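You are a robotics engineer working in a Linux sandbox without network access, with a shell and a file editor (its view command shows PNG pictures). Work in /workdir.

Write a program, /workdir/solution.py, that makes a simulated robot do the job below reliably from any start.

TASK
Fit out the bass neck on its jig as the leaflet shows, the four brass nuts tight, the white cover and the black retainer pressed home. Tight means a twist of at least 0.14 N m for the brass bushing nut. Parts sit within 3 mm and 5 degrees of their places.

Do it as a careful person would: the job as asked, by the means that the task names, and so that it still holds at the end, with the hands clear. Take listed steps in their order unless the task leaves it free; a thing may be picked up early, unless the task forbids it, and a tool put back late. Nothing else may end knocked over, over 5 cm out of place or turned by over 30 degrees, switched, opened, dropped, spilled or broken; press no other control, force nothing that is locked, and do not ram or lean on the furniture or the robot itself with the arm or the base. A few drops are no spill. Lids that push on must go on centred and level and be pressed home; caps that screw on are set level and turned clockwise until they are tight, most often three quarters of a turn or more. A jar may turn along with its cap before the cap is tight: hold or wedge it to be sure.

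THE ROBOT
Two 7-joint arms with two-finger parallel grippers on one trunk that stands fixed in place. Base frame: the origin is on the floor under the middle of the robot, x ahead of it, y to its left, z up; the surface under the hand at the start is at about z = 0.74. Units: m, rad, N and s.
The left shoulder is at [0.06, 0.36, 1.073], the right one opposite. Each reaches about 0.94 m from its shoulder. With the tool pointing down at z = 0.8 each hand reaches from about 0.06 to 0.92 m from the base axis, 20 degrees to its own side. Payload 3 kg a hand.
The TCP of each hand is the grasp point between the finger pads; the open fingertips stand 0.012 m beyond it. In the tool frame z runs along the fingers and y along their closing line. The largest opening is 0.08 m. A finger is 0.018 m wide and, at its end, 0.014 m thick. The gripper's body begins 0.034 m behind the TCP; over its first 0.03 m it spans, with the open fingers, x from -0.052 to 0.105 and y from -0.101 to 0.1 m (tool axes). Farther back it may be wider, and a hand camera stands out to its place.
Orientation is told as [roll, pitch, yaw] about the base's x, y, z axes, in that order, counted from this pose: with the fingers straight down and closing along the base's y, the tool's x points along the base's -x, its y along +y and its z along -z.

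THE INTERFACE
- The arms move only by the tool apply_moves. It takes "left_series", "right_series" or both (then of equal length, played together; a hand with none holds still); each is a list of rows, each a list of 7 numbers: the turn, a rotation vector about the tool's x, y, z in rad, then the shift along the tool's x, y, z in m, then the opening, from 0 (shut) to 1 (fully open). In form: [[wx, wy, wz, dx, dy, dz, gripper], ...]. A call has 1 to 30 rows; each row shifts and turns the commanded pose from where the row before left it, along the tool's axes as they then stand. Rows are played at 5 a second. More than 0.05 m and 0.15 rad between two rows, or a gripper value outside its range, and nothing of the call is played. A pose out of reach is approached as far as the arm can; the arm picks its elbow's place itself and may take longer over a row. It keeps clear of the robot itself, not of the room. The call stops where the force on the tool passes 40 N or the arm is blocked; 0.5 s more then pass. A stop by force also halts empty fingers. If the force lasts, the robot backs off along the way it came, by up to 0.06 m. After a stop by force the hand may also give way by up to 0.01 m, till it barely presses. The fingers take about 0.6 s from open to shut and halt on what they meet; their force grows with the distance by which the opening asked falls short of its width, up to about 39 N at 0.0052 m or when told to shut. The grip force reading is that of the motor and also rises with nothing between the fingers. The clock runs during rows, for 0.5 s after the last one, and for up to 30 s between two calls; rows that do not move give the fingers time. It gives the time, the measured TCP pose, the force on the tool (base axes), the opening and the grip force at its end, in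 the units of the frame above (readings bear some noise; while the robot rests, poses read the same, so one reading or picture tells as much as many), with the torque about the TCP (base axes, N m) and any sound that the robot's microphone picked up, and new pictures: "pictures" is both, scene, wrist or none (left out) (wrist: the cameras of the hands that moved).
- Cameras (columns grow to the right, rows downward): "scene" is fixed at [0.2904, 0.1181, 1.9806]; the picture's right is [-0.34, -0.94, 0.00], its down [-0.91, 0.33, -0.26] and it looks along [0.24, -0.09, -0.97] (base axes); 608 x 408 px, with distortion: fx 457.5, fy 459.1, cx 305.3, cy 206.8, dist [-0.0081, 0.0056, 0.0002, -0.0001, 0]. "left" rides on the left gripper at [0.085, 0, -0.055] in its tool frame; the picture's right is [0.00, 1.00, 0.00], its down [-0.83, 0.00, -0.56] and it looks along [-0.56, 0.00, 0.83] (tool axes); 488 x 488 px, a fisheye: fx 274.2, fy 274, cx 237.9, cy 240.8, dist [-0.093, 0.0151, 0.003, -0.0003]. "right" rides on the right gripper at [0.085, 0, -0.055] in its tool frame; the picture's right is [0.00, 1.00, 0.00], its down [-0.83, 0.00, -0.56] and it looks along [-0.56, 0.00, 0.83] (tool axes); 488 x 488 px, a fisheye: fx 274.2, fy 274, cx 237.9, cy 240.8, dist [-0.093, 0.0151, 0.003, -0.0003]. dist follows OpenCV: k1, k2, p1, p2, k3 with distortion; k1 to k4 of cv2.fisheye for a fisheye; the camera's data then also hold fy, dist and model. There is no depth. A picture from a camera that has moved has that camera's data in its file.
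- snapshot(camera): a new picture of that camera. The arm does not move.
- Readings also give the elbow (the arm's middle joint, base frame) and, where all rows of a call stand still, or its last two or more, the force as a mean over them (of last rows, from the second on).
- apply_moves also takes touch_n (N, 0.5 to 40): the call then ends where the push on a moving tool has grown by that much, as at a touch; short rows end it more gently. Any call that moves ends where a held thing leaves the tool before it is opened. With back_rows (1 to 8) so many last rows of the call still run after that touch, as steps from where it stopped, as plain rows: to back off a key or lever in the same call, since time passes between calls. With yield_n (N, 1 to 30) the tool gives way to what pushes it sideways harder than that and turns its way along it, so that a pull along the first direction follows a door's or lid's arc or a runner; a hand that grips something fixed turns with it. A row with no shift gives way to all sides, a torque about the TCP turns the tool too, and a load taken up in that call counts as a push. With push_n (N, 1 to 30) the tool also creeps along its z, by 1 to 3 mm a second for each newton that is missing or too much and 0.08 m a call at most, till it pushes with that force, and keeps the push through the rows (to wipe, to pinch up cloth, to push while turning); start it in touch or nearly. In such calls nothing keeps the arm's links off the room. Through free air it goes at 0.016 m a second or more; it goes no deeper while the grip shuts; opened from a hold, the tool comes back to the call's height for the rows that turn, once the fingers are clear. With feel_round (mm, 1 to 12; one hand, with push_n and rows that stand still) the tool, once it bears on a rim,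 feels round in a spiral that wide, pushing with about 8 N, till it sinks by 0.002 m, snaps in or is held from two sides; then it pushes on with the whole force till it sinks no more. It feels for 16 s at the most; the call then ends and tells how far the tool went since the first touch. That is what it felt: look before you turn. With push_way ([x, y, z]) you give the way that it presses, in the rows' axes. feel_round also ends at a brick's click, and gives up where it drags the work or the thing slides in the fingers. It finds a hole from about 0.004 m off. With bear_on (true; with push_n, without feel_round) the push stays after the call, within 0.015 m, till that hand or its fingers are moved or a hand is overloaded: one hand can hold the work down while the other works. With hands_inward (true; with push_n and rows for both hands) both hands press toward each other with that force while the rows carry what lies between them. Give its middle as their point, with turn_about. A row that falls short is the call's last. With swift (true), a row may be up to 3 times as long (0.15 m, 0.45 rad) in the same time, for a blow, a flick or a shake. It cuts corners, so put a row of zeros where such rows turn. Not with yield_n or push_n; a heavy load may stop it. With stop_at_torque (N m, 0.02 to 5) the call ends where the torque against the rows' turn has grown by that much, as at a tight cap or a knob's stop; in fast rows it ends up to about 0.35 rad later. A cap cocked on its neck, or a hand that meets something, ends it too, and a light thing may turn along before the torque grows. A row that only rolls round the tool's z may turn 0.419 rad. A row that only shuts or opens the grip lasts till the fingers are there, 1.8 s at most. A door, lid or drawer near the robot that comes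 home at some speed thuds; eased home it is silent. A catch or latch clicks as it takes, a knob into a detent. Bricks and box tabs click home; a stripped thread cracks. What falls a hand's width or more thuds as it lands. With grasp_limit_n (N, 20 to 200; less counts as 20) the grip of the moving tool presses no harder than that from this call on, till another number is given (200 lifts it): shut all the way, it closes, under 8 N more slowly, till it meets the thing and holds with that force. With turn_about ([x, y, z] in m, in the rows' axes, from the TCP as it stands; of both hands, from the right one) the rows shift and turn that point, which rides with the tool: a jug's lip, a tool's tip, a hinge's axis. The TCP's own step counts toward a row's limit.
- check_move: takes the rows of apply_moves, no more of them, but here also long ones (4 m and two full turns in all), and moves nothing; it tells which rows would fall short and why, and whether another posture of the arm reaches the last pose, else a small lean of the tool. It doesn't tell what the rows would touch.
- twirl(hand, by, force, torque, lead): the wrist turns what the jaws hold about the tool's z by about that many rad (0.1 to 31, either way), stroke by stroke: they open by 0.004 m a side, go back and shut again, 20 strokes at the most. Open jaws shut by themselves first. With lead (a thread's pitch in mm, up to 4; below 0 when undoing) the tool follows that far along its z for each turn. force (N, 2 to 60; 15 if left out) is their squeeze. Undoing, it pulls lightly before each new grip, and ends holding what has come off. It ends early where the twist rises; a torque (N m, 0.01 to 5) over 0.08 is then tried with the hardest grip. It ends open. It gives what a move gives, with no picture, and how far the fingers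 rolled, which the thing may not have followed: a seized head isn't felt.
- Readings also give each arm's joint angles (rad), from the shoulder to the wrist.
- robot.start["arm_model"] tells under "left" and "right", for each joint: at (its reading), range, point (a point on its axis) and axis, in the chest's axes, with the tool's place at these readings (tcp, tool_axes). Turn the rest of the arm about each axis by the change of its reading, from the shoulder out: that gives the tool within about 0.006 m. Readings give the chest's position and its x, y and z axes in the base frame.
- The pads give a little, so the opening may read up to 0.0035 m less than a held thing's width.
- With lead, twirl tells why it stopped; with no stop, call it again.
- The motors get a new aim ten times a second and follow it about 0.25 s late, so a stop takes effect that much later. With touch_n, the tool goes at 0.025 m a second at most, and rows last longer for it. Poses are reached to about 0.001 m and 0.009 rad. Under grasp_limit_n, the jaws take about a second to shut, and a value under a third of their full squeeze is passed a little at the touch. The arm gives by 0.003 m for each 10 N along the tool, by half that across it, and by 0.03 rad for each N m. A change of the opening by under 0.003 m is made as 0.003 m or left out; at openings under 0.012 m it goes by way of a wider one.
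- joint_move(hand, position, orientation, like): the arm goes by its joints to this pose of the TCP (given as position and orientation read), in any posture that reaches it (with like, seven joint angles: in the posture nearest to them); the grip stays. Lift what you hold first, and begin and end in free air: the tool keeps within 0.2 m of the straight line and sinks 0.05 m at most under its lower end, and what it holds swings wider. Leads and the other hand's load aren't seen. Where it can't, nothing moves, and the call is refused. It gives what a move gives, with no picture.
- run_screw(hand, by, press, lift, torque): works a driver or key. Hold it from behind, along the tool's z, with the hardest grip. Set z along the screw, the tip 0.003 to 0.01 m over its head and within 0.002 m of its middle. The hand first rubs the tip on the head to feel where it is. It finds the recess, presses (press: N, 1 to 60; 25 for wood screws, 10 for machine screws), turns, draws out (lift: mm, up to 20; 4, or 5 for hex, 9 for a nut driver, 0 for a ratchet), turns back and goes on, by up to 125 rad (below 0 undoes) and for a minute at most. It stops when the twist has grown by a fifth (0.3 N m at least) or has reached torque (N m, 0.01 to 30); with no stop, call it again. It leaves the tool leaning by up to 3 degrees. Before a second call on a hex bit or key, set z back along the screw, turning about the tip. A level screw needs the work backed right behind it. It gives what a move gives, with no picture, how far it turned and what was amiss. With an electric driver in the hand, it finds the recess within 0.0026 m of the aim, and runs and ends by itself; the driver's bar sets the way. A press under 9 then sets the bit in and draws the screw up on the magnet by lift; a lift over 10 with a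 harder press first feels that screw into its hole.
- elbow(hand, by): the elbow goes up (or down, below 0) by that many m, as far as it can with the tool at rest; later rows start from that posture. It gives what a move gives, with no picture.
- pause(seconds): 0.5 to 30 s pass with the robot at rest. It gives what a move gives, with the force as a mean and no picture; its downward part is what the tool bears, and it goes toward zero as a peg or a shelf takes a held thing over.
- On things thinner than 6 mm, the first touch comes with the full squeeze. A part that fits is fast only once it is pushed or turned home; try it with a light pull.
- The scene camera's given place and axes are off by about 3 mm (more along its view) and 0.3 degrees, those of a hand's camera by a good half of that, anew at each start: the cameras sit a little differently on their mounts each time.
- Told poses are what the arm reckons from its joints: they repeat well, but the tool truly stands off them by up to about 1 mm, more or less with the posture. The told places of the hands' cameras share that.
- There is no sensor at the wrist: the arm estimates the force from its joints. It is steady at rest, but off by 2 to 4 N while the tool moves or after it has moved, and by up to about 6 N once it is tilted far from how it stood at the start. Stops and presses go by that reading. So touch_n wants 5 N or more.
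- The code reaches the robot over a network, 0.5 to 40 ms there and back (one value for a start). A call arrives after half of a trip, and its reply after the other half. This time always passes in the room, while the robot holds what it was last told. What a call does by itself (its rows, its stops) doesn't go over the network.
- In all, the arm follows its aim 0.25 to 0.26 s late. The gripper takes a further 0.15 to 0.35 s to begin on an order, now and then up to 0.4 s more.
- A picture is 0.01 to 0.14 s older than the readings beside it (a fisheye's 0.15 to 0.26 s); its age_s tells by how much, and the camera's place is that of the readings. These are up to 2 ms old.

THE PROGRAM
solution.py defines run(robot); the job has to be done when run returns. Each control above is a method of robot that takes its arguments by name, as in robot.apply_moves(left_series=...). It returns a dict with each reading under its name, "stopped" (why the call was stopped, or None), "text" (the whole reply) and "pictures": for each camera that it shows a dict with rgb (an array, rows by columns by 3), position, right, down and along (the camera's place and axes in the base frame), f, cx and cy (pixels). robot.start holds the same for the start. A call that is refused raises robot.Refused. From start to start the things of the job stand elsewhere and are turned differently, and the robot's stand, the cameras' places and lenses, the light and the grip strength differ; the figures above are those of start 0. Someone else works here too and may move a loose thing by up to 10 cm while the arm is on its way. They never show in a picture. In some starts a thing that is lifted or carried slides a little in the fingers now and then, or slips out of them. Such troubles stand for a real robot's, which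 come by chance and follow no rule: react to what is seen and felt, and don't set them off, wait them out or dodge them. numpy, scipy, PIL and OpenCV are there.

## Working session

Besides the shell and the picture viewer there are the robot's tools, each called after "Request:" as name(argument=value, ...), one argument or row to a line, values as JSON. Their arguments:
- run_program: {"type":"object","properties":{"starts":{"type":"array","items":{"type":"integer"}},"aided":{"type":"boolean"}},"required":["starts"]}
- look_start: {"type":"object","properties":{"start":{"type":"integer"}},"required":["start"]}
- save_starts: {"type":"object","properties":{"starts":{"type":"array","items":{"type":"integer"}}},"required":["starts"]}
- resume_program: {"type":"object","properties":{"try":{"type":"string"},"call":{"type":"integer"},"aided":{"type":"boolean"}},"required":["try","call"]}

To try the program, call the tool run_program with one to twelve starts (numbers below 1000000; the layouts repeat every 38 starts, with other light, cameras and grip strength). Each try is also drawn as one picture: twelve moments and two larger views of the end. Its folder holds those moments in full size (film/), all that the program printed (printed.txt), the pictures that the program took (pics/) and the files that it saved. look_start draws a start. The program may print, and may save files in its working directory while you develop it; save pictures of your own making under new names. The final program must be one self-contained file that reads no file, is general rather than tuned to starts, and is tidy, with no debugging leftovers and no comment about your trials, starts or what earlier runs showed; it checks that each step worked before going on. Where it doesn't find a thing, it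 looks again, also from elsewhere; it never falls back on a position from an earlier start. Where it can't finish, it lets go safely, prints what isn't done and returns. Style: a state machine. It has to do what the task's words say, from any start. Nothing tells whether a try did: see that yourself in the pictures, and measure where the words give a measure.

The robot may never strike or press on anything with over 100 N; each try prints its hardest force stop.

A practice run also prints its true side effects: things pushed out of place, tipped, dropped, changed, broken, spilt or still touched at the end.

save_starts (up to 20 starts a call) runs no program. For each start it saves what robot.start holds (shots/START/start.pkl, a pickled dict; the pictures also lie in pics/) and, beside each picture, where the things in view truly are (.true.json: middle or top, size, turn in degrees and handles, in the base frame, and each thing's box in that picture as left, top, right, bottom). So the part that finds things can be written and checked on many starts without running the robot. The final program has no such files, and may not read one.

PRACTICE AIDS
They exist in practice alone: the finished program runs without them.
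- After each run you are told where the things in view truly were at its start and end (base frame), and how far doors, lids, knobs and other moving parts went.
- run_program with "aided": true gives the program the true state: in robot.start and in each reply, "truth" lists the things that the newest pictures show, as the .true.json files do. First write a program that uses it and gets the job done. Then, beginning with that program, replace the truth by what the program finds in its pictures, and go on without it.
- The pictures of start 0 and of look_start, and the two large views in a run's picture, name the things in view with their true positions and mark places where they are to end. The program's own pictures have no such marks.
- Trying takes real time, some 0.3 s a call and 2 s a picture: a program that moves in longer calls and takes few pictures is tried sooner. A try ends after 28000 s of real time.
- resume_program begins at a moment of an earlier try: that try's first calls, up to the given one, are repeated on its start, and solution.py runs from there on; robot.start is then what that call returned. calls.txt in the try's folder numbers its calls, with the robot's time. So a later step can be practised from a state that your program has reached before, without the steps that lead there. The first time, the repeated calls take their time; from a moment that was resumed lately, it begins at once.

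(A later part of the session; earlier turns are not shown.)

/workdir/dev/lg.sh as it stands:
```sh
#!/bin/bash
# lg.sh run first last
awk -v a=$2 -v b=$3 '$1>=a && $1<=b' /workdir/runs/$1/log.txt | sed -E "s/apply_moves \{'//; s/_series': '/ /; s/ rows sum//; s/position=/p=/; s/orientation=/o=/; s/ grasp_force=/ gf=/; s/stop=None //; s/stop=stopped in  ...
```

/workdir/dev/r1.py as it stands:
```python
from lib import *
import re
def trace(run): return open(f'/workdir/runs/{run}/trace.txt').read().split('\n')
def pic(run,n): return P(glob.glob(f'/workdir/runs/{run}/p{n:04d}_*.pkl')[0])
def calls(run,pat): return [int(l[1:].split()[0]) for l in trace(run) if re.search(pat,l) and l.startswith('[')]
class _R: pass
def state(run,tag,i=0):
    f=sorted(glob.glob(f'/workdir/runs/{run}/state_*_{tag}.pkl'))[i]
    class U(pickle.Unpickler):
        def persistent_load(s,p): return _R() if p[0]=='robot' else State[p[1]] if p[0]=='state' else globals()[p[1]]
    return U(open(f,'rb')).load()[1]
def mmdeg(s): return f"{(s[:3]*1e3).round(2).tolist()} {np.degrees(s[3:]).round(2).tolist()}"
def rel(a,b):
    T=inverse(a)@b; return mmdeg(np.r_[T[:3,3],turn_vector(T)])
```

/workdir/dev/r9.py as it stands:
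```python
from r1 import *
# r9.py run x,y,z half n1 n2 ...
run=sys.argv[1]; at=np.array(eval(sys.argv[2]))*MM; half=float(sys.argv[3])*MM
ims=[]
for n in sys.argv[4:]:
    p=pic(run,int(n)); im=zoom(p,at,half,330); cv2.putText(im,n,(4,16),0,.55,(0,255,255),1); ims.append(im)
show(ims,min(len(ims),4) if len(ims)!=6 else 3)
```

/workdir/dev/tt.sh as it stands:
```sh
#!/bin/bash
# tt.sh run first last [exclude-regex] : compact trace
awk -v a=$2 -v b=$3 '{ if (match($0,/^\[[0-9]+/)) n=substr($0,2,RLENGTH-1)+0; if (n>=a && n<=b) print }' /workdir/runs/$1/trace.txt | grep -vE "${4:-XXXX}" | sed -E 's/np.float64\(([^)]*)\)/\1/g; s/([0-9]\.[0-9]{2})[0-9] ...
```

Request:
run_program(
  starts=[25,3,20,1],
  aided=true,
)

```text
start 25: the program ran to its end; ended at 2079 s after 627 calls; force stops 0; side effects: none; picture: runs/023_start25/film.png
truly, at the start (base frame, m): machine head middle [0.461, -0.114, 0.767], turned 0.0 degrees; machine head middle [0.522, -0.253, 0.767], turned -108.0 degrees; machine head middle [0.559, -0.326, 0.767], turned -111.0 degrees; machine head middle [0.656, -0.486, 0.767], turned 32.0 degrees; bass neck middle [0.545, 0.231, 0.753], turned -91.0 degrees; headstock washer middle [0.675, -0.227, 0.757], turned -90.0 degrees; headstock washer middle [0.675, -0.279, 0.757], turned -90.0 degrees; headstock washer middle [0.675, -0.331, 0.757], turned -90.0 degrees; headstock washer middle [0.675, -0.383, 0.757], turned -90.0 degrees; bone string nut middle [0.549, -0.399, 0.746], turned -176.0 degrees; brass bushing nut middle [0.742, -0.296, 0.752], turned 120.0 degrees; brass bushing nut middle [0.568, -0.497, 0.744], turned 132.0 degrees; brass bushing nut middle [0.801, -0.046, 0.744], turned 109.0 degrees;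 brass bushing nut middle [0.89, -0.435, 0.744], turned 66.0 degrees; truss rod cover middle [0.717, -0.173, 0.745], turned 2.0 degrees; round string retainer middle [0.725, -0.411, 0.758], turned 11.0 degrees
truly, at the end (base frame, m): machine head middle [0.762, -0.044, 0.797], turned -90.0 degrees; machine head middle [0.761, -0.11, 0.797], turned -90.0 degrees; machine head middle [0.615, -0.107, 0.749], turned 79.0 degrees; machine head middle [0.668, -0.109, 0.797], turned 90.0 degrees; bass neck middle [0.545, 0.231, 0.753], turned -91.0 degrees; headstock washer middle [0.675, -0.227, 0.757], turned -90.0 degrees; headstock washer middle [0.675, -0.279, 0.757], turned -90.0 degrees; headstock washer middle [0.675, -0.331, 0.757], turned -90.0 degrees; headstock washer middle [0.675, -0.383, 0.757], turned -90.0 degrees; bone string nut middle [0.549, -0.399, 0.746], turned -176.0 degrees; brass bushing nut middle [0.742, -0.296, 0.752], turned 120.0 degrees; brass bushing nut middle [0.568, -0.497, 0.744], turned 132.0 degrees; brass bushing nut middle [0.856, -0.132, 0.75], turned 178.0 degrees; brass bushing nut middle [0.89, -0.435, 0.744], turned 66.0 degrees; truss rod cover middle [0.717, -0.173, 0.745], turned 2.0 degrees; round string retainer middle [0.725, -0.411, 0.758], turned 11.0 degrees
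STUCK {'CLEAR': 1, 'MACHINE_HEADS': 8} [627 t=2079] real 3232

start 3: the program ran to its end; ended at 1884 s after 1072 calls; force stops 3, the hardest at 40 N; side effects: none; picture: runs/023_start3/film.png
truly, at the start (base frame, m): machine head middle [0.463, -0.238, 0.767], turned 167.0 degrees; machine head middle [0.666, -0.523, 0.767], turned 160.0 degrees; machine head middle [0.494, -0.368, 0.767], turned -100.0 degrees; machine head middle [0.512, -0.5, 0.767], turned 119.0 degrees; bass neck middle [0.524, 0.213, 0.753], turned -87.0 degrees; headstock washer middle [0.625, -0.215, 0.757], turned -93.0 degrees; headstock washer middle [0.622, -0.267, 0.757], turned -93.0 degrees; headstock washer middle [0.62, -0.318, 0.757], turned -93.0 degrees; headstock washer middle [0.618, -0.37, 0.757], turned -93.0 degrees; bone string nut middle [0.599, -0.472, 0.746], turned 143.0 degrees; brass bushing nut middle [0.417, -0.114, 0.744], turned -175.0 degrees; brass bushing nut middle [0.764, -0.316, 0.75], turned -44.0 degrees; brass bushing nut middle [0.552, -0.432, 0.744], turned -171.0 degrees; brass bushing nut middle [0.5, -0.426, 0.744], turned -7.0 degrees; truss rod cover middle [0.747, -0.137, 0.745], turned -62.0 degrees; round string retainer middle [0.413, -0.294, 0.75], turned -158.0 degrees
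truly, at the end (base frame, m): machine head middle [0.712, -0.109, 0.797], turned -90.0 degrees; machine head middle [0.619, -0.044, 0.797], turned 90.0 degrees; machine head middle [0.712, -0.044, 0.797], turned -90.0 degrees; machine head middle [0.619, -0.11, 0.797], turned 90.0 degrees; bass neck middle [0.665, 0.217, 0.797], turned -90.0 degrees; headstock washer middle [0.689, -0.044, 0.8], turned 52.0 degrees; headstock washer middle [0.689, -0.109, 0.8], turned -45.0 degrees; headstock washer middle [0.641, -0.11, 0.8], turned -42.0 degrees; headstock washer middle [0.641, -0.044, 0.8], turned -35.0 degrees; bone string nut middle [0.669, 0.034, 0.813], turned 87.0 degrees; brass bushing nut middle [0.689, -0.109, 0.81], turned 165.0 degrees; brass bushing nut middle [0.764, -0.316, 0.75], turned -43.0 degrees; brass bushing nut middle [0.457, -0.068, 0.744], turned -121.0 degrees; brass bushing nut middle [0.442, -0.218, 0.744], turned 90.0 degrees; truss rod cover middle [0.666, 0.0, 0.798], turned -90.0 degrees; round string retainer middle [0.666, -0.077, 0.8], turned -55.0 degrees
DONE {'CLEAR': 2, 'MACHINE_HEADS': 2, 'WASHERS': 2, 'NUTS': 8, 'BONE_NUT': 1, 'RETAINER': 3} [1072 t=1884] real 3335

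start 20: the program ran to its end; ended at 2812 s after 1097 calls; force stops 1, the hardest at 40 N; side effects: none; picture: runs/023_start20/film.png
truly, at the start (base frame, m): machine head middle [0.764, -0.113, 0.767], turned -119.0 degrees; machine head middle [0.577, -0.123, 0.767], turned -25.0 degrees; machine head middle [0.543, -0.386, 0.767], turned -165.0 degrees; machine head middle [0.455, -0.298, 0.767], turned -173.0 degrees; bass neck middle [0.462, 0.257, 0.753], turned -90.0 degrees; headstock washer middle [0.625, -0.227, 0.757], turned -90.0 degrees; headstock washer middle [0.625, -0.279, 0.757], turned -90.0 degrees; headstock washer middle [0.625, -0.331, 0.757], turned -90.0 degrees; headstock washer middle [0.625, -0.383, 0.757], turned -90.0 degrees; bone string nut middle [0.501, -0.221, 0.746], turned -49.0 degrees; brass bushing nut middle [0.706, -0.239, 0.752], turned -177.0 degrees; brass bushing nut middle [0.463, -0.457, 0.744], turned -49.0 degrees; brass bushing nut middle [0.629, -0.458, 0.744], turned 75.0 degrees; brass bushing nut middle [0.479, -0.165, 0.744], turned 42.0 degrees; truss rod cover middle [0.739, -0.033, 0.745], turned 118.0 degrees; round string retainer middle [0.671, -0.185, 0.754], turned -29.0 degrees
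truly, at the end (base frame, m): machine head middle [0.618, -0.044, 0.797], turned 90.0 degrees; machine head middle [0.712, -0.045, 0.797], turned -90.0 degrees; machine head middle [0.712, -0.11, 0.797], turned -90.0 degrees; machine head middle [0.618, -0.11, 0.797], turned 90.0 degrees; bass neck middle [0.666, 0.217, 0.797], turned -90.0 degrees; headstock washer middle [0.689, -0.11, 0.8], turned -45.0 degrees; headstock washer middle [0.641, -0.045, 0.8], turned -159.0 degrees; headstock washer middle [0.641, -0.11, 0.8], turned -97.0 degrees; headstock washer middle [0.689, -0.045, 0.8], turned -110.0 degrees; bone string nut middle [0.669, 0.037, 0.811], turned -90.0 degrees; brass bushing nut middle [0.689, -0.045, 0.81], turned -134.0 degrees; brass bushing nut middle [0.641, -0.109, 0.81], turned -15.0 degrees; brass bushing nut middle [0.689, -0.11, 0.81], turned 90.0 degrees; brass bushing nut middle [0.641, -0.044, 0.81], turned 45.0 degrees; truss rod cover middle [0.742, -0.034, 0.745], turned 119.0 degrees; round string retainer middle [0.665, -0.077, 0.8], turned -60.0 degrees
COVER {'CLEAR': 5, 'MACHINE_HEADS': 1, 'WASHERS': 2, 'NUTS': 1, 'BONE_NUT': 1, 'COVER': 6} [1097 t=2812] real 4406

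start 1: the program ran to its end; ended at 1882 s after 880 calls; force stops 0; side effects: nk tree is still touched; picture: runs/023_start1/film.png
truly, at the start (base frame, m): machine head middle [0.446, -0.379, 0.767], turned 128.0 degrees; machine head middle [0.585, -0.342, 0.767], turned 117.0 degrees; machine head middle [0.468, -0.198, 0.767], turned 79.0 degrees; machine head middle [0.473, -0.281, 0.767], turned -89.0 degrees; bass neck middle [0.494, 0.391, 0.753], turned -91.0 degrees; headstock washer middle [0.625, -0.077, 0.757], turned -90.0 degrees; headstock washer middle [0.625, -0.129, 0.757], turned -90.0 degrees; headstock washer middle [0.625, -0.181, 0.757], turned -90.0 degrees; headstock washer middle [0.625, -0.233, 0.757], turned -90.0 degrees; bone string nut middle [0.572, -0.288, 0.746], turned -96.0 degrees; brass bushing nut middle [0.822, -0.157, 0.744], turned -180.0 degrees; brass bushing nut middle [0.812, -0.281, 0.744], turned -40.0 degrees; brass bushing nut middle [0.567, -0.199, 0.744], turned -23.0 degrees; brass bushing nut middle [0.446, -0.028, 0.744], turned 99.0 degrees; truss rod cover middle [0.514, -0.138, 0.745], turned 128.0 degrees; round string retainer middle [0.551, -0.014, 0.75], turned 117.0 degrees
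truly, at the end (base frame, m): machine head middle [0.619, 0.04, 0.797], turned 90.0 degrees; machine head middle [0.618, 0.105, 0.797], turned 90.0 degrees; machine head middle [0.712, 0.04, 0.797], turned -90.0 degrees; machine head middle [0.712, 0.105, 0.797], turned -90.0 degrees; bass neck middle [0.664, 0.366, 0.797], turned -90.0 degrees; headstock washer middle [0.689, 0.039, 0.8], turned -40.0 degrees; headstock washer middle [0.689, 0.104, 0.8], turned -39.0 degrees; headstock washer middle [0.642, 0.039, 0.8], turned -106.0 degrees; headstock washer middle [0.682, -0.022, 0.741], turned -113.0 degrees; bone string nut middle [0.666, 0.187, 0.811], turned 90.0 degrees; brass bushing nut middle [0.641, 0.105, 0.81], turned 14.0 degrees; brass bushing nut middle [0.689, 0.04, 0.81], turned -15.0 degrees; brass bushing nut middle [0.641, 0.04, 0.81], turned 45.0 degrees; brass bushing nut middle [0.689, 0.105, 0.81], turned 106.0 degrees; truss rod cover middle [0.478, -0.131, 0.745], turned 73.0 degrees; round string retainer middle [0.463, 0.022, 0.798], turned 86.0 degrees
solution.py:1043: RuntimeWarning: invalid value encountered in scalar power
  ranked.append((np.linalg.norm(way) / shown / unit(way)[2] ** 0.5, picture))
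CRASH e "solution.py", line 2339, in free_hands
    fitter.rid_of_load()
    ~~~~~~~~~~~~~~~~~~^^
  File "solution.py", line 2013, in rid_of_load
    self.carry(load.tool_for(puts[0].place, HOVER))
    ~~~~~~~~~~^^^^^^^^^^^^^^^^^^^^^^^^^^^^^^^^^^^^^
  File "solution.py", line 2553, in _carry2
    return _carry(self,target)
  File "solution.py", line 1885, in carry
    self.check_hold()
    ~~~~~~~~~~~~~~~^^
  File "solution.py", line 1878, in check_hold
    raise Trouble(f"the {self.load.part.kind.name} has slipped out of the fingers")
<run_path>.Trouble: the retainer has slipped out of the fingers

STUCK {'MACHINE_HEADS': 2, 'WASHERS': 8, 'NUTS': 2, 'BONE_NUT': 1, 'RETAINER': 8} [880 t=1882] real 3047
```

```bash
cd /workdir && dev/tt.sh 023_start25 0 700 'inhand|  sure|anchor|seen_in|grasp w|insert|push' 200 | cut -c1-230 | head -120
```

```text
[38] found in 30s [('mach' [522 -254 767] 0.64 0) ('mach' [559 -328 767] 0.64 0) ('mach' [656 -487 767] 0.61 0) ('mach' [461 -115 767] 0.57 0) ('cove' [717 -174 745] 0.72 31) ('bone' [548 -401 746] 0.
[42] examine MH [668.1 -506.66 740.24] [-0 -0 121.82] -> ['[667.98 -506.54 740.01] [-0 -0 122.08]']
[46] examine MH [461.45 -137.88 739.99] [-0 -0 89.96] -> ['[461.24 -137.7 739.95] [-0 -0 89.89]']
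[50] examine cover [717.27 -171.53 740.76] [30.96 0.38 1.37] -> ['[716.84 -171.3 740.75] [30.96 0.39 1.4]']
[56] examine bone nut [548.49 -400.99 740.11] [-0 -0 93.86] -> ['[547.9 -400.54 740.13] [-0 -0 93.63]']
[60] examine nut [568.32 -498.83 740.06] [-0 -0 9.47] -> ['[567.8 -498.18 740.12] [-0 -0 11.62]']
[64] examine washer [675.1 -279.98 756.04] [-0 -0 -0.27] -> ['[674.88 -280.31 756.04] [-0 -0 0.74]']
[68] examine retainer [724.75 -412.51 748.06] [-0 0 0.28] -> ['[725.97 -413.17 748.27] [-2.45 -3.96 2.22]']
[69] STATE CLEAR real 329
[69] MOVE nut [801 -48 744] spot right>right cost 0.6 lean 10,10 w19 p0.0
[78] DROPPED nut row 4 of 21 at [731 -146 793]
CLEAR: the nut has slipped out of the fingers
[79] STATE RECOVER real 351
[87] found in 5s [('bras' [856 -134 749] 0.57 90)]
[91] examine nut [856.24 -137.87 749.47] [-70.45 -68.52 -70.45] -> ['[855.86 -137.72 749.49] [-70.87 -68.25 -70.87]']
[91] search_near [ 0.731 -0.146 0.793] missing {}
[92] STATE CLEAR real 405
[93] STATE MACHINE_HEADS real 412
[93] MOVE MH [522 -254 767] seat right>right cost 0.0 lean 0,0 w14 p0.0
[102] DROPPED MH row 10 of 10 at [762 -112 838]
MACHINE_HEADS: the MH has slipped out of the fingers
[103] STATE RECOVER real 438
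[111] found in 12s [('mach' [764 -110 802] 0.56 0)]
[115] examine MH [741.36 -109.86 775.43] [-0 0 -0.34] -> ['[741.34 -109.98 775.45] [-0 0 -0.1]']
[115] search_near [ 0.762 -0.112 0.838] missing {}
[115] TRUTH [([461 -114 767] 0 0) ([764 -108 803] -91 0) ([559 -326 767] -111 0) ([656 -486 767] 32 0)]
[116] STATE MACHINE_HEADS real 503
[116] MOVE MH [764 -110 802] seat right>right cost 0.0 lean 0,0 w14 p0.0
[132] MOVE MH [559 -328 767] seat right>right cost 0.2 lean 0,0 w14 p0.0
[141] DROPPED MH row 20 of 20 at [668 -111 838]
MACHINE_HEADS: the MH has slipped out of the fingers
[142] STATE RECOVER real 592
[150] found in 13s [('mach' [615 -108 750] 0.47 143)]
[154] examine MH [613.28 -107.45 785.34] [-167.72 15.39 56.11] -> ['[613.02 -107.6 785.85] [-167.4 14.41 55.53]']
[154] search_near [ 0.668 -0.111 0.838] missing {}
[154] TRUTH [([461 -114 767] 0 0) ([761 -110 797] -90 0) ([615 -106 749] 80 142) ([656 -486 767] 32 0)]
[155] STATE MACHINE_HEADS real 649
[155] MOVE MH [656 -487 767] seat right>right cost 0.0 lean 0,0 w14 p0.0
[173] MOVE MH [461 -115 767] seat right>right cost 0.1 lean 0,0 w14 p0.0
[189] MOVE MH [615 -108 751] seat right>left cost 2.1 lean 2,0 w26 p1.0
MACHINE_HEADS: the fingers did not shut on the MH as they should
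[196] STATE RECOVER real 757
[203] found in 11s []
[203] search_near [ 0.615 -0.108 0.751] missing {'MH': 1}
[203] TRUTH [([762 -44 797] -90 0) ([761 -110 797] -90 0) ([615 -107 749] 79 142) ([668 -109 797] 90 0)]
[204] STATE MACHINE_HEADS real 800
[210] found in 11s []
[210] search_near [ 0.616 -0.109 0.751] missing {'MH': 1}
[216] found in 10s []
[216] search_near [0.585 0.001 0.776] missing {'MH': 1}
[222] found in 8s [('mach' [617 -107 751] 0.46 143)]
[226] examine MH [612.82 -110.06 785.8] [-160.63 17.38 51.24] -> []
[226] found in 12s [('mach' [615 -105 750] 0.44 142)]
[230] examine MH [612.53 -108.96 784.68] [-159.23 17.67 53.47] -> []
[230] found in 11s []
[230] search_near [ 0.585 -0.229 0.776] missing {'MH': 1}
[238] found in 6s []
[238] search_near [0.815 0.001 0.776] missing {'MH': 1}
[244] found in 8s []
[244] search_near [ 0.815 -0.229 0.776] missing {'MH': 1}
[250] found in 7s []
[250] search_near [0.585 0.221 0.776] missing {'MH': 1}
[256] found in 5s [('mach' [615 -103 750] 0.49 140)]
[260] examine MH [613.47 -108.66 784.32] [-157.34 10.36 54.75] -> []
[260] found in 5s []
[260] search_near [ 0.585 -0.459 0.776] missing {'MH': 1}
[268] found in 7s []
[268] search_near [0.815 0.221 0.776] missing {'MH': 1}
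[275] found in 5s []
[275] search_near [ 0.815 -0.459 0.776] missing {'MH': 1}
[282] found in 6s []
[282] search_near [0.585 0.441 0.776] missing {'MH': 1}
[288] found in 6s []
[288] search_near [0.815 0.441 0.776] missing {'MH': 1}
MACHINE_HEADS: a MH is nowhere to be seen
[289] STATE RECOVER real 1283
[296] found in 13s []
[296] search_near [ 0.615 -0.108 0.751] missing {'MH': 1}
[296] TRUTH [([762 -44 797] -90 0) ([761 -110 797] -90 0) ([615 -107 749] 79 142) ([668 -109 797] 90 0)]
[297] STATE MACHINE_HEADS real 1320
[303] found in 11s [('mach' [615 -109 750] 0.52 143)]
[307] examine MH [613.28 -107.97 785.39] [-167.41 16.41 56.24] -> []
[307] found in 15s []
[307] search_near [ 0.615 -0.103 0.75 ] missing {'MH': 1}
[313] found in 11s []
[313] search_near [0.585 0.001 0.776] missing {'MH': 1}
[319] found in 9s []
[319] search_near [ 0.585 -0.229 0.776] missing {'MH': 1}
[325] found in 10s [('mach' [616 -108 751] 0.53 144)]
[329] examine MH [613.24 -107.88 786.01] [-166.75 15.18 54.13] -> ['[612.68 -108.32 785.58] [-167.08 16.19 54.73]']
[329] search_near [0.815 0.001 0.776] missing {}
[329] MOVE MH [615 -109 750] seat left>right cost 2.2 lean 1,0 w26 p1.0
MACHINE_HEADS: the fingers did not shut on the MH as they should
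[336] STATE RECOVER real 1563
[343] found in 13s []
[343] search_near [ 0.615 -0.109 0.75 ] missing {'MH': 1}
[343] TRUTH [([762 -44 797] -90 0) ([761 -110 797] -90 0) ([615 -107 749] 79 142) ([668 -109 797] 90 0)]
[344] STATE MACHINE_HEADS real 1609
[350] found in 10s []
[350] search_near [ 0.616 -0.109 0.751] missing {'MH': 1}
[356] found in 12s []
[356] search_near [0.585 0.001 0.776] missing {'MH': 1}
[362] found in 8s [('mach' [616 -108 750] 0.5 144)]
[366] examine MH [612.95 -108.87 785.35] [-163.98 17.41 52.78] -> []
[366] found in 12s []
[366] search_near [ 0.585 -0.229 0.776] missing {'MH': 1}
[372] found in 9s []
[372] search_near [0.815 0.001 0.776] missing {'MH': 1}
[379] found in 10s []
[379] search_near [ 0.815 -0.229 0.776] missing {'MH': 1}
[382] UNWIND right [-0.394 -0.529 -0.134 2.648 -0.084 1.018 -0.471]
[388] found in 9s []
[388] search_near [0.585 0.221 0.776] missing {'MH': 1}
[394] found in 5s [('mach' [616 -104 751] 0.5 140)]
[398] examine MH [613.9 -110.07 785.16] [-157.33 7.58 54.52] -> []
[398] found in 4s []
[398] search_near [ 0.585 -0.459 0.776] missing {'MH': 1}
[406] found in 8s []
[406] search_near [0.815 0.221 0.776] missing {'MH': 1}
[413] found in 5s []
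```

```bash
cd /workdir && dev/lg.sh 023_start25 189 197 260; dev/tt.sh 023_start25 189 197; ls runs/023_start25/p0{1[89],2[0]}*.pkl; cd dev; python3 r9.py 023_start25 615,-107,755 0.06 150 154 192 199 201 203
```

```text
189 t=400.4 right 1 [0.0 0.0 0.0 0.0 0.0 0.0] g=0.246'} -> p=[0.7397 -0.045 0.844] o=[-0.003 -0.014 1.063] F=[0.5 -0.9 -0.6] T=[0.04 -0.07 -0.02] w=0.0194 gf=0.0 j=[0.574 0.906 -0.199 1.295 0.201 0.946 -0.728] :: 
190 t=404.8 right 13 [-0.0125 0.0465 1.2322 0.1335 0.0102 0.0134] g=0.400'} -> p=[0.6093 -0.1057 0.8316] o=[-0.002 0.031 -0.168] F=[0.9 0.7 0.6] T=[-0.08 -0.01 0.1] w=0.0324 gf=0.1 j=[0.857 0.585 -0.436 1.97 0.4 0.7 0.333] :: 
191 t=405.5 right 1 [0.0 0.0 0.0 0.0 0.0 0.0] g=0.400'} -> p=[0.6093 -0.1057 0.8317] o=[-0.002 0.031 -0.168] F=[0.9 0.7 0.4] T=[-0.08 0.0 0.1] w=0.0324 gf=0.1 j=[0.857 0.583 -0.436 1.97 0.4 0.698 0.333] :: 
192 t=406.5 right 2 [0.0237 0.0176 0.0287 -0.0021 0.0009 0.03] g=0.400'} -> p=[0.611 -0.1057 0.802] o=[-0.031 0.049 -0.201] F=[0.5 0.6 1.0] T=[-0.09 -0.03 -0.03] w=0.0324 gf=0.1 j=[0.841 0.661 -0.421 1.927 0.412 0.7 0.365] :: 
193 t=407.9 right 4 [-0.0019 -0.0006 -0.0011 0.0002 0.0001 0.0153] g=0.400' 'touch_n': 7} -> p=[0.61 -0.1066 0.7868] o=[-0.031 0.049 -0.201] F=[-0.3 0.5 1.0] T=[-0.12 -0.28 0.09] w=0.0324 gf=0.0 j=[0.829 0.689 -0.403 1.922 0.426 0.675 0.354] :: 
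194 t=409.0 right 1 [0.0 0.0 0.0 0.0 0.0 0.0] g=0.000'} -> p=[0.6094 -0.106 0.7868] o=[-0.029 0.048 -0.199] F=[-0.1 -0.2 0.9] T=[-0.05 -0.24 0.07] w=0.0277 gf=23.9 j=[0.831 0.688 -0.403 1.925 0.426 0.672 0.356] :: 
195 t=410.1 right 1 [0.0 0.0 0.0 0.0 0.0 0.0] g=0.400'} -> p=[0.6101 -0.1066 0.7868] o=[-0.029 0.048 -0.201] F=[0.5 -0.8 0.1] T=[0.01 -0.21 0.04] w=0.0317 gf=0.0 j=[0.829 0.689 -0.403 1.923 0.426 0.674 0.354] :: 
196 t=411.1 pause {'seconds': 0.5} -> p=[0.6101 -0.1066 0.7869] o=[-0.029 0.048 -0.201] F=[0.5 -0.7 0.1] T=[0.0 -0.21 0.04] w=0.0317 gf=0.1 j=[0.829 0.689 -0.403 1.923 0.426 0.674 0.354] :: 
197 t=412.2 right 3 [0.0 0.0 0.0 0.0019 -0.0011 -0.0399] g=0.400'} -> p=[0.6092 -0.106 0.8263] o=[-0.032 0.049 -0.199] F=[0.5 0.3 -0.2] T=[0.01 -0.12 -0.03] w=0.0317 gf=0.1 j=[0.855 0.606 -0.436 1.946 0.379 0.731 0.384] :: 
[189] seen_in MH 1/1 True s=0.61 n=239 tones [0.35 0.07 0.03] off [-0.1 0 -0.1] TRUE [0.762 -0.044 0.797] -90.0 0
[189] MOVE MH [615 -108 751] seat right>left cost 2.1 lean 2,0 w26 p1.0
[191] sure MH [-2.37 2.04 -0.65] [-1.78 0.56 -2.23] s=0.51 n=177
[195] grasp w 0.0317 want 0.026 miss None
MACHINE_HEADS: the fingers did not shut on the MH as they should
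[196] STATE RECOVER real 757
runs/023_start25/p0181_right.pkl
runs/023_start25/p0189_right.pkl
runs/023_start25/p0191_right.pkl
runs/023_start25/p0199_right.pkl
runs/023_start25/p0201_right.pkl
runs/023_start25/p0203_right.pkl
runs/023_start25/p0206_right.pkl
runs/023_start25/p0208_right.pklTraceback (most recent call last):
  File "/workdir/dev/r9.py", line 6, in <module>
    p=pic(run,int(n)); im=zoom(p,at,half,330); cv2.putText(im,n,(4,16),0,.55,(0,255,255),1); ims.append(im)
  File "/workdir/dev/r1.py", line 4, in pic
    def pic(run,n): return P(glob.glob(f'/workdir/runs/{run}/p{n:04d}_*.pkl')[0])
                             ~~~~~~~~~~~~~~~~~~~~~~~~~~~~~~~~~~~~~~~~~~~~~~~~^^^
IndexError: list index out of range
```

```bash
cd /workdir && cat src/b_models.py; sed -n 1,80p src/e_scene.py
```

```text
# ---------------------------------------------------------------- the kit

TABLE = 0.740
PLATE_TOP = TABLE + 35.5 * MM
POCKET_FLOOR = TABLE + 30 * MM
HEAD_TOP = TABLE + 58.7 * MM
BOARD_TOP = TABLE + 8 * MM
POSTS = [(32.5, 24), (32.5, -24), (-32.5, 24), (-32.5, -24)]

# Jig and neck: the origin lies between the four posts, on the top face; x points to the headstock's tip.
PLATE = Shape([(box(115, 90), -5.5, 0)], [(box(28.6, 25.6, x, y), -5.5, 0) for x, y in POSTS], cell=0.3, spacing=3)
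PLATE_RIBS = Shape([(box(115, 90), -18, -5.5)] + [(box(115, width, 0, y), -5.5, 0) for y, width in ((0, 22), (41, 8), (-41, 8))]
                   + [(box(length, 90, x), -5.5, 0) for x, length in ((0, 36), (52.2, 10.6), (-52.2, 10.6))], cell=2, spacing=50)
HEADSTOCK = mirrored([(76, 0.1), (78.4, 4.5), (80, 11), (80, 19.4), (77.3, 27.7), (71.3, 35.5), (63.7, 40), (53, 42.2),
                      (-50, 42.5), (-57.6, 42.1), (-65.2, 40), (-72.8, 36.2), (-80.3, 31.5), (-87.9, 25.8),
                      (-94, 22.1), (-101.6, 20.8), (-106.9, 20.6)])
SLOT_X, SLOT_FLOOR, COVER_X = -115.1, 6.9, -76.9
HEAD = Shape([(HEADSTOCK, -14, 0), (box(4.7, 40.4, SLOT_X + 5.3), 0, 10.7),
              (mirrored([(-107.5, 20.2), (-200, 21.9)]), 2, SLOT_FLOOR), (mirrored([(SLOT_X - 3, 20.3), (-200, 21.9)]), 2, 10.7)],
             [(disc(14.8, x, y), -14, 0) for x, y in POSTS] + [(disc(5.7, sides=12), -8, 0), (disc(7.4, COVER_X, sides=12), -0.5, 0)]
             + [(disc(3.7, COVER_X + x, sides=8), -8, 0) for x in (-11.1, 11.1)], cell=0.3, spacing=2)
NECK = Shape([(HEADSTOCK, -14, 0), (mirrored([(-107.5, 20.2), (-150, 21)]), -14, 10.7),
              (mirrored([(-150, 21), (-667, 30.5)]), -14, 12)], cell=1, spacing=6)
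JIG_BASE = Shape([(box(700, 120, -272.5), -35.5, -18)], cell=2, spacing=50)
CRADLE = Shape([(box(32, 86, -590), -18, 30)], cell=2, spacing=50)

# The parts board: the origin lies in the middle of its top face. The leaflet's lies at the right end of its foot.
BOARD = Shape([(box(219.7, 169.6), -8, 0), (box(30, 30, -70, 52), 0, 11.5), (box(36, 11, 0, 52), 0, 8)]
              + [(box(4.5, 24, x, 52), 0, 5) for x in (65.5, 75.5)] + [(box(9, 29, x, -55), 0, 8) for x in (-78, -26, 26, 78)],
              cell=0.5, spacing=4)
LEAFLET = Shape([(box(440, 200 - 0.4 * z, -215, 100 + 0.2 * z), 0, z + 10) for z in range(0, 290, 10)], cell=10, spacing=500)

# Loose parts: the origin lies on the main axis, at the bottom.
MACHINE_HEAD = Shape([(box(20, 22), 0, 1.2), (box(23.6, 26), 1.2, 14.1), (disc(13.7), 14.1, 36), (disc(8.9), 36, 53.4),
                      (box(22, 4.2, 22.5), 9.6, 11.6), (mirrored([(57.8, 10.4), (52, 13.8), (46.1, 14.3), (33.5, 5.1)]), 10, 11.6)],
                     creases=False)
WASHER = Shape([(disc(22.6, sides=36), 0, 1.5)], [(disc(14.7), 0, 1.5)])
NUT = Shape([(disc(19 / math.cos(math.pi / 6), sides=6), 0, 8)], [(disc(14), 0, 8)], spacing=1.2)
BONE = Shape([(box(40, 5), 0, 11.2)], spacing=1.2)
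COVER = Shape([(mirrored([(20.2, 2.6), (18.7, 4.5), (2.3, 9.05), (-17.8, 10.8), (-19.9, 8.7)]), 6.7, 9.8)]
              + [(disc(3.2, x, sides=8), 0, 6.7) for x in (-11, 11)], spacing=1.2)
RETAINER = Shape([(disc(4.9, sides=16), 0, 8.6), (disc(9), 8.6, 14.6), (disc(18.8, sides=32), 14.6, 19.5)], spacing=1.2)


# ---------------------------------------------------------------- the bench as a map

GREY, WOOD, PAINT, LACQUER, FRETS, CLUTTER = range(6)


class Terrain:
    """The highest point over each square millimetre of the bench, and what sort of surface lies there.

    Where things jut out over others, floor and roof tell from where to where the space below them is free.
    """

    CORNER, SIZE = np.array([0.1, -0.9]), (1200, 1900)

    def __init__(self):
        self.height, self.surface = np.full(self.SIZE, TABLE, np.float32), np.full(self.SIZE, GREY, np.uint8)
        self.floor, self.roof = self.height.copy(), np.zeros(self.SIZE, np.float32)

    @classmethod
    def cells(cls, points):
        index = np.rint((points[..., :2] - cls.CORNER) / MM).astype(int)
        return np.clip(index[..., 0], 0, cls.SIZE[0] - 1), np.clip(index[..., 1], 0, cls.SIZE[1] - 1)

    def at(self, points):
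        return self.height[self.cells(points)]

    def is_roofed(self, points):
        return points[..., 2] < self.roof[self.cells(points)]

    def under(self, points):
        """The height of what lies under each of the points, or of what it is sunk in."""
        return np.where(self.is_roofed(points), self.floor[self.cells(points)], self.at(points))

    def add(self, shape, place, surfaces=CLUTTER):
        for corners, surface in zip(shape.solids, np.broadcast_to(surfaces, len(shape.solids))):
            points = apply(place, corners)
            rows, columns = self.cells(points)
            window = np.s_[rows.min():rows.max() + 1, columns.min():columns.max() + 1]
            mask = np.zeros(self.height[window].shape, np.uint8)
            cv2.fillConvexPoly(mask, cv2.convexHull(np.c_[columns - columns.min(), rows - rows.min()].astype(np.int32)), 1)
            bottom, top, floor, roof = points[:, 2].min(), points[:, 2].max(), self.floor[window], self.roof[window]
            standing, raised = (mask > 0) & (bottom < floor + 4 * MM), (mask > 0) & (self.height[window] < top)
            floor[standing] = np.maximum(floor[standing], top)
            roof[(mask > 0) & ~standing & ((roof == 0) | (roof > bottom))] = bottom
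            self.height[window][raised], self.surface[window][raised] = top, surface

    def grown(self, margin):
        """The same map with everything wider by the margin."""
        other, size = copy.copy(self), 2 * round(margin / MM) + 1
        other.height = cv2.dilate(self.height, cv2.getStructuringElement(cv2.MORPH_ELLIPSE, (size, size)))
        return other

    def hides(self, points, eye):
        ways, hidden = unit(eye - points), np.zeros(len(points), bool)
        for step in (2, 4, 6, 9, 12, 16, 21, 27, 34, 42, 52, 64, 80, 100, 130, 170):
            on_way = points + ways * step * MM
            hidden |= on_way[:, 2] < self.at(on_way) - 1 * MM
        return hidden


class Plan:
    """A grid over the bench on which pictures are laid as if they had been taken from straight above."""

    def __init__(self, low, high, cell):
        self.cell = cell
        self.flat = np.stack(np.meshgrid(*(np.arange(a, b, cell) for a, b in zip(low, high)), indexing="ij"), -1)

    def tones(self, picture, height, terrain=None, farthest=0.6):
        """The picture's tones at each cell, and how well the picture shows that cell (0: not at all)."""
        points = np.dstack([self.flat, np.broadcast_to(height, self.flat.shape[:2])])
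        distance = np.linalg.norm(points - picture.eye, axis=-1)
        seen = (distance < farthest) & (picture.eye[2] - points[..., 2] > 0.45 * distance)
        pixels = picture.project(points[seen])
        good = picture.shows(points[seen], pixels)
        if terrain:
            good &= ~terrain.hides(points[seen], picture.eye)
        seen[seen] = good
        tones = np.zeros(points.shape, np.float32)
        if good.any():
```

```bash
cd /workdir/dev; ls ../runs/023_start25/p01[45]*.pkl | xargs -n1 basename | tr '\n' ' '; python3 r9.py 023_start25 615,-107,760 0.06 152 154 191 199 201 203
```

```text
p0146_right.pkl p0148_right.pkl p0150_right.pkl p0152_right.pkl p0154_right.pkl p0157_right.pkl 
```

View /workdir/view/a.png

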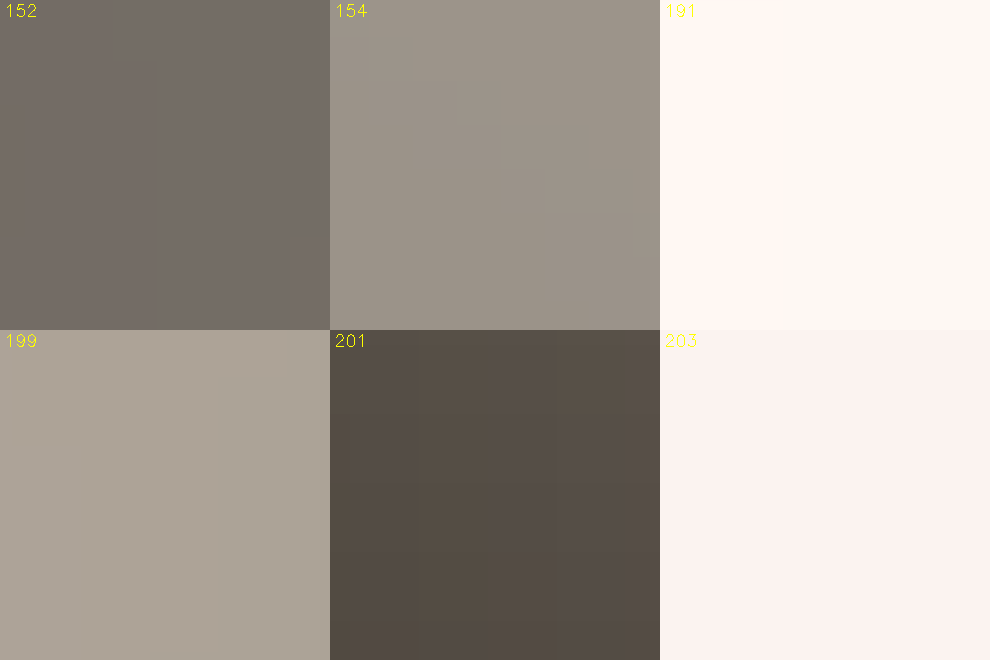

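```bash
cd /workdir/dev; python3 r9.py 023_start25 615,-107,760 60 152 154 191 199 201 203
```

```text
(no output)
```

View /workdir/view/a.png

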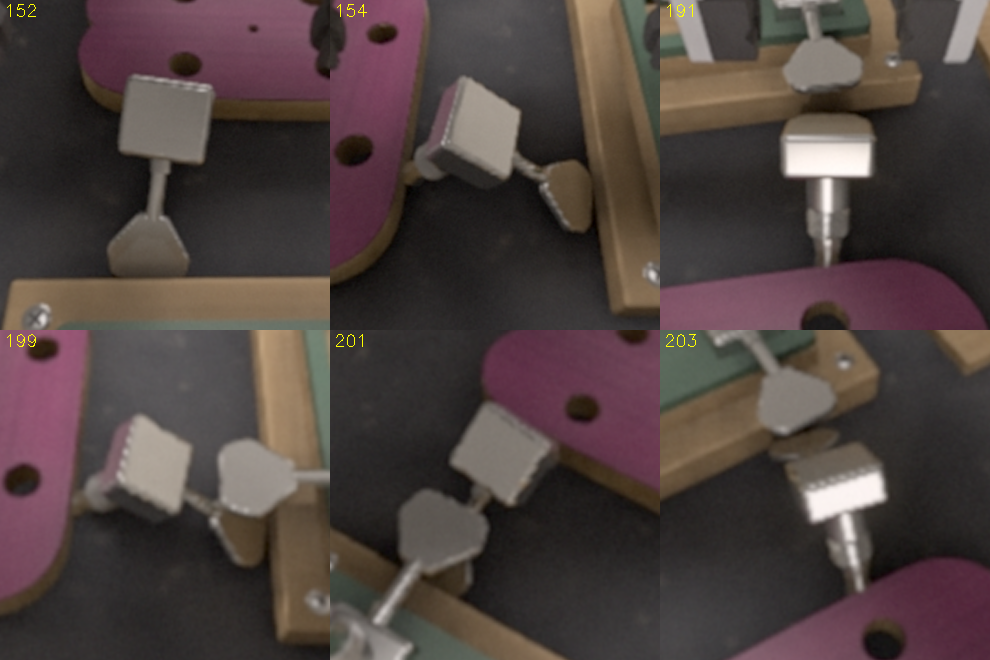

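```bash
cd /workdir && cat dev/t9.py; dev/tt.sh 023_start3 0 1100 'inhand|  sure|anchor|seen_in|grasp w|insert|push|STATE|neck ' 200 | awk '/MOVE nut|DRAG nut/{f=1} f' | cut -c1-190 | sed -n '1,200p' | grep -vE "MH|washer" | head -150
```

```text
from t7 import *
import lib
run,N,kind,at=sys.argv[1],int(sys.argv[2]),globals()[sys.argv[3]],np.array(eval(sys.argv[4]))*MM
for r,n,fitter,V in cases([run]):
    if n!=N: continue
    fitter.look_at=lambda *a:V; fitter.follow_board(V); b=fitter.bench
    for p in list(b.loose):
        if np.linalg.norm(p.middle-at)<.015: b.loose.remove(p)
    if len(sys.argv)>5: V=[pic(run,int(k)) for k in sys.argv[5:]]
    terrain=b.terrain(); _r=lib.refine
    def rf(kind,guess,pictures,terrain,level):
        s=_r(kind,guess,pictures,terrain,level); print(level,len(pictures),f'{math.degrees(tilt_of(guess)):.0f}->{math.degrees(tilt_of(s.place)):.0f}',(middle_of(kind,s.place)*1e3).round(1),f'{s.score:.2f} sunk {sunk(kind,s.place,terrain)*1e3:.1f} over {overhang(kind,s.place,terrain)*1e3:.1f}'); return s
    lib.refine=rf
    s=identify(kind,at,V,terrain,True)
    print([ (x*1e3).round().tolist() for x in odd_spots(b.around(fitter.doubt,.16),V,terrain)[:14]])
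    show([zoom(v,at,.03,300) for v in V]+[zoom(v,at,.03,300,[(kind.shape,s.place)],terrain=terrain) for v in V],len(V))
[400] MOVE nut [499 -427 744] seat right>right cost 0.0 lean 0,0 w19 p0.0
[409] DROPPED nut row 4 of 13 at [586 -280 803]
NUTS: the nut has slipped out of the fingers
[418] found in 1s [('bras' [562 -322 744] 0.68 0)]
[418] search_near [ 0.586 -0.28 0.803] missing {}
[424] TRUTH [([417 -114 744] -175 0) ([764 -316 750] -43 41) ([552 -432 744] -171 0) ([562 -321 744] 6 0)]
[425] MOVE nut [416 -115 744] seat right>right cost 0.0 lean 0,0 w19 p0.0
[434] DROPPED nut row 13 of 13 at [688 -110 853]
NUTS: the nut has slipped out of the fingers
[443] found in 5s []
[443] search_near [ 0.688 -0.11 0.853] missing {'nut': 1}
[449] TRUTH [([692 -110 820] 139 51) ([764 -316 750] -43 41) ([552 -432 744] -171 0) ([562 -321 744] 6 0)]
[450] MOVE nut [551 -433 744] seat right>right cost 0.0 lean 0,0 w19 p0.0
NUTS: the nut does not go into its seat
[503] examine nut [456.93 -188.86 740.14] [0.15 0.28 29.89] -> ['[456.81 -189.36 740.02] [-0 -0 30.74]']
[514] examine nut [456.81 -189.36 740.02] [-0 -0 30.74] -> ['[456.62 -189.51 740.1] [-0 -0 30.53]']
[514] found in 3s []
[514] search_near [ 0.457 -0.189 0.744] missing {'nut': 1}
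[520] TRUTH [([689 -110 810] 167 0) ([764 -316 750] -43 41) ([457 -189 744] -150 0) ([562 -321 744] 6 0)]
[521] MOVE nut [562 -322 744] seat right>right cost 0.1 lean 0,0 w19 p0.0
NUTS: the nut does not go into its seat
[579] examine nut [516.31 -218.34 740.1] [-0.11 0.06 89.76] -> ['[514.17 -217.82 739.95] [-0 -0 30]']
[590] examine nut [514.17 -217.82 739.95] [-0 -0 30] -> ['[514.12 -217.94 740.06] [-0 -0 29.49]']
[590] found in 3s []
[590] search_near [ 0.516 -0.218 0.744] missing {'nut': 1}
[596] TRUTH [([689 -110 810] 166 0) ([764 -316 750] -43 41) ([457 -189 744] -150 0) ([515 -218 744] 90 0)]
[597] MOVE nut [457 -190 744] seat right>right cost 0.0 lean 0,0 w19 p0.0
NUTS: the nut does not go into its seat
[655] examine nut [441.58 -188.87 740.31] [-0.17 0.05 30.16] -> ['[439.12 -187.42 740.1] [-0 -0 30.55]']
[666] examine nut [439.12 -187.42 740.1] [-0 -0 30.55] -> ['[439.16 -187.6 740.04] [-0 -0 30.04]']
[666] found in 1s []
[666] search_near [ 0.442 -0.189 0.744] missing {'nut': 1}
[672] TRUTH [([689 -110 810] 166 0) ([764 -316 750] -43 41) ([440 -187 744] -150 0) ([515 -218 744] 90 0)]
[673] MOVE nut [514 -218 744] seat right>right cost 0.0 lean 0,0 w19 p0.0
NUTS: the nut does not go into its seat
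[731] examine nut [500.72 -218.93 740.21] [-0.04 -0.07 29.79] -> ['[499.12 -218.25 739.97] [-0 -0 29.94]']
[742] examine nut [499.12 -218.25 739.97] [-0 -0 29.94] -> ['[499.07 -218.29 740.06] [-0 -0 30.89]']
[742] found in 3s []
[742] search_near [ 0.501 -0.219 0.744] missing {'nut': 1}
[748] TRUTH [([689 -110 810] 166 0) ([764 -316 750] -43 41) ([440 -187 744] -150 0) ([500 -218 744] 90 0)]
[749] MOVE nut [439 -188 744] seat right>right cost 0.0 lean 0,0 w19 p0.0
NUTS: the nut does not go into its seat
[807] examine nut [456.55 -67.97 740.15] [-0.09 -0.08 59.86] -> ['[456.46 -68.72 740] [-0 -0 59.25]']
[818] examine nut [456.46 -68.72 740] [-0 -0 59.25] -> ['[456.43 -68.57 740.12] [-0 0 -1.26]']
[818] found in 2s []
[818] search_near [ 0.457 -0.068 0.744] missing {'nut': 1}
[824] TRUTH [([689 -110 810] 165 0) ([764 -316 750] -43 41) ([457 -68 744] -121 0) ([500 -218 744] 90 0)]
[825] MOVE nut [499 -218 744] seat right>right cost 0.0 lean 0,0 w19 p0.0
NUTS: the nut does not go into its seat
[871] GIVEN UP nut
[882] examine nut [441.21 -218.43 740.24] [-0.14 0.03 30.06] -> ['[441.12 -218.82 739.96] [-0 -0 30.13]']
[884] MOVE bone nut [599 -472 746] seat right>right cost 0.1 lean 0,0 w5 p0.0
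[893] DROPPED bone nut row 21 of 21 at [665 37 853]
BONE_NUT: the bone nut has slipped out of the fingers
[902] found in 0s []
[902] search_near [0.665 0.037 0.853] missing {}
[908] TRUTH [([665 33 813] 89 90)]
[910] MOVE retainer [412 -294 750] seat right>right cost 0.0 lean 0,0 w19 p0.0
[919] DROPPED retainer row 8 of 15 at [559 -168 842]
RETAINER: the retainer has slipped out of the fingers
[928] found in 5s [('reta' [589 -123 747] 0.47 63)]
[932] examine retainer [596.92 -119.26 742.12] [14.19 -61.81 23.18] -> ['[596.54 -119 742.15] [14.51 -61.75 23.72]']
[932] search_near [ 0.559 -0.168 0.842] missing {}
[938] TRUTH [([589 -122 746] -97 63)]
RETAINER: no grip serves for the part as it lies
[951] examine retainer [596.54 -119 742.15] [14.51 -61.75 23.72] -> ['[596.38 -118.52 742.14] [16 -61.5 26.15]']
[951] found in 0s []
[951] search_near [ 0.589 -0.123 0.747] missing {}
[957] TRUTH [([589 -122 746] -97 63)]
[958] MOVE retainer [589 -123 747] spot right>right cost 2.9 lean 14,14 w19 p0.6
[975] examine retainer [520.48 -211.06 742.46] [32.77 -56.72 53.92] -> ['[520.23 -210.48 742.1] [28.92 -58.22 47.27]']
[975] MOVE retainer [515 -217 747] seat right>right cost 2.0 lean 23,40 w19 p0.3
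RETAINER: the retainer is not home
[1011] found in 0s []
[1011] search_near [ 0.665 -0.078 0.791] missing {}
[1017] TRUTH [([666 -77 800] -54 0)]
[1027] MOVE cover [441 6 745] seat right>left cost 1.3 lean 0,0 w40 p0.7
```

```bash
cd /workdir && grep -h "seen_in bone" runs/023_start3/trace.txt | cut -c1-200; echo; grep -h "seen_in bone" runs/02[0-3]*/trace.txt | grep -oE "(True|False) s=[0-9.]+ n=[0-9]+" | sort | awk '{printf "%s %s %s; ",$1,$2,$3}'; echo; dev/tt.sh 023_start3 975 1011 'XXX' 200
```

```text
[902 t=1535]  seen_in bone nut 3/3 True s=0.54 n=273 tones [0.65, 0.16, 0.05] off [-0.3, -1.5, -1.9]  TRUE [0.665, 0.033, 0.813] 89.0 90
[1069 t=1875]  seen_in bone nut 3/3 True s=0.43 n=300 tones [0.95, 0.15, 0.05] off [-0.1, -0.9, -1.7]  TRUE [0.669, 0.034, 0.813] 87.0 90

False s=0.38 n=335; False s=0.41 n=281; False s=0.42 n=267; True s=0.43 n=300; True s=0.54 n=273; True s=0.69 n=103; True s=0.75 n=294; True s=0.75 n=96; True s=0.80 n=302; True s=0.83 n=296; True s=0.83 n=96; True s=0.83 n=96; True s=0.85 n=300; True s=0.85 n=301; True s=0.85 n=303; True s=0.85 n=96; True s=0.86 n=96; True s=0.88 n=307; True s=0.88 n=90; True s=0.89 n=301; True s=0.92 n=96; True s=0.93 n=96; 
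[975] examine retainer [520.48 -211.06 742.46] [32.77 -56.72 53.92] -> ['[520.23 -210.48 742.1] [28.92 -58.22 47.27]']
[975] MOVE retainer [515 -217 747] seat right>right cost 2.0 lean 23,40 w19 p0.3
[977] sure retainer [-0.97 -0.53 -0.01] [0 -0 -0.46] s=0.23 n=32
[980] grasp w 0.0177 want 0.0188 miss [-0.59 0 -0.64]
[983] inhand [0.8 0 1.4] [0 13.4 0] s=0.60/0.40 n=30 SLID 0.0177
[986] push 15 {'feel_round': 2} went [0.4 -0.1 -2.1] z 827.4 F [2.6 -1.4 8.4] []
[986] insert False off [0.44 0.37 9.72] [-0 -0.14 1.59]
[989] inhand [-0.7 0.2 -0.3] [0 0.1 -0] s=0.55/0.55 n=33 0.0177
[993] push 15 {'feel_round': 2} went [0.7 0.2 -8.8] z 818.3 F [-0.2 1.3 2] ['heard: snap' 'it sank and bears again or is held from two sides; the com']
[993] insert True off [1.62 0.26 0.52] [-0.24 0.49 -0.1]
[996] seen_in retainer 1/1 True s=0.58 n=54 tones [-0.76 0.01 0] off [0.4 2.1 2] TRUE [0.667 -0.078 0.803] -55.0 4
[1000] push 22 {} went [1.3 0 -0.2] z 824.7 F [-3.2 -2.8 22.9] []
[1001] push 28 {} went [0.1 0.3 -0.1] z 824.6 F [-4.5 -1.7 28] []
[1003] seen_in retainer 1/1 True s=0.58 n=51 tones [-0.53 0.02 0] off [-0.1 -0.2 -0] TRUE [0.666 -0.077 0.8] -54.0 0
RETAINER: the retainer is not home
[1004] STATE RECOVER real 3153
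[1011] found in 0s []
[1011] search_near [ 0.665 -0.078 0.791] missing {}
```

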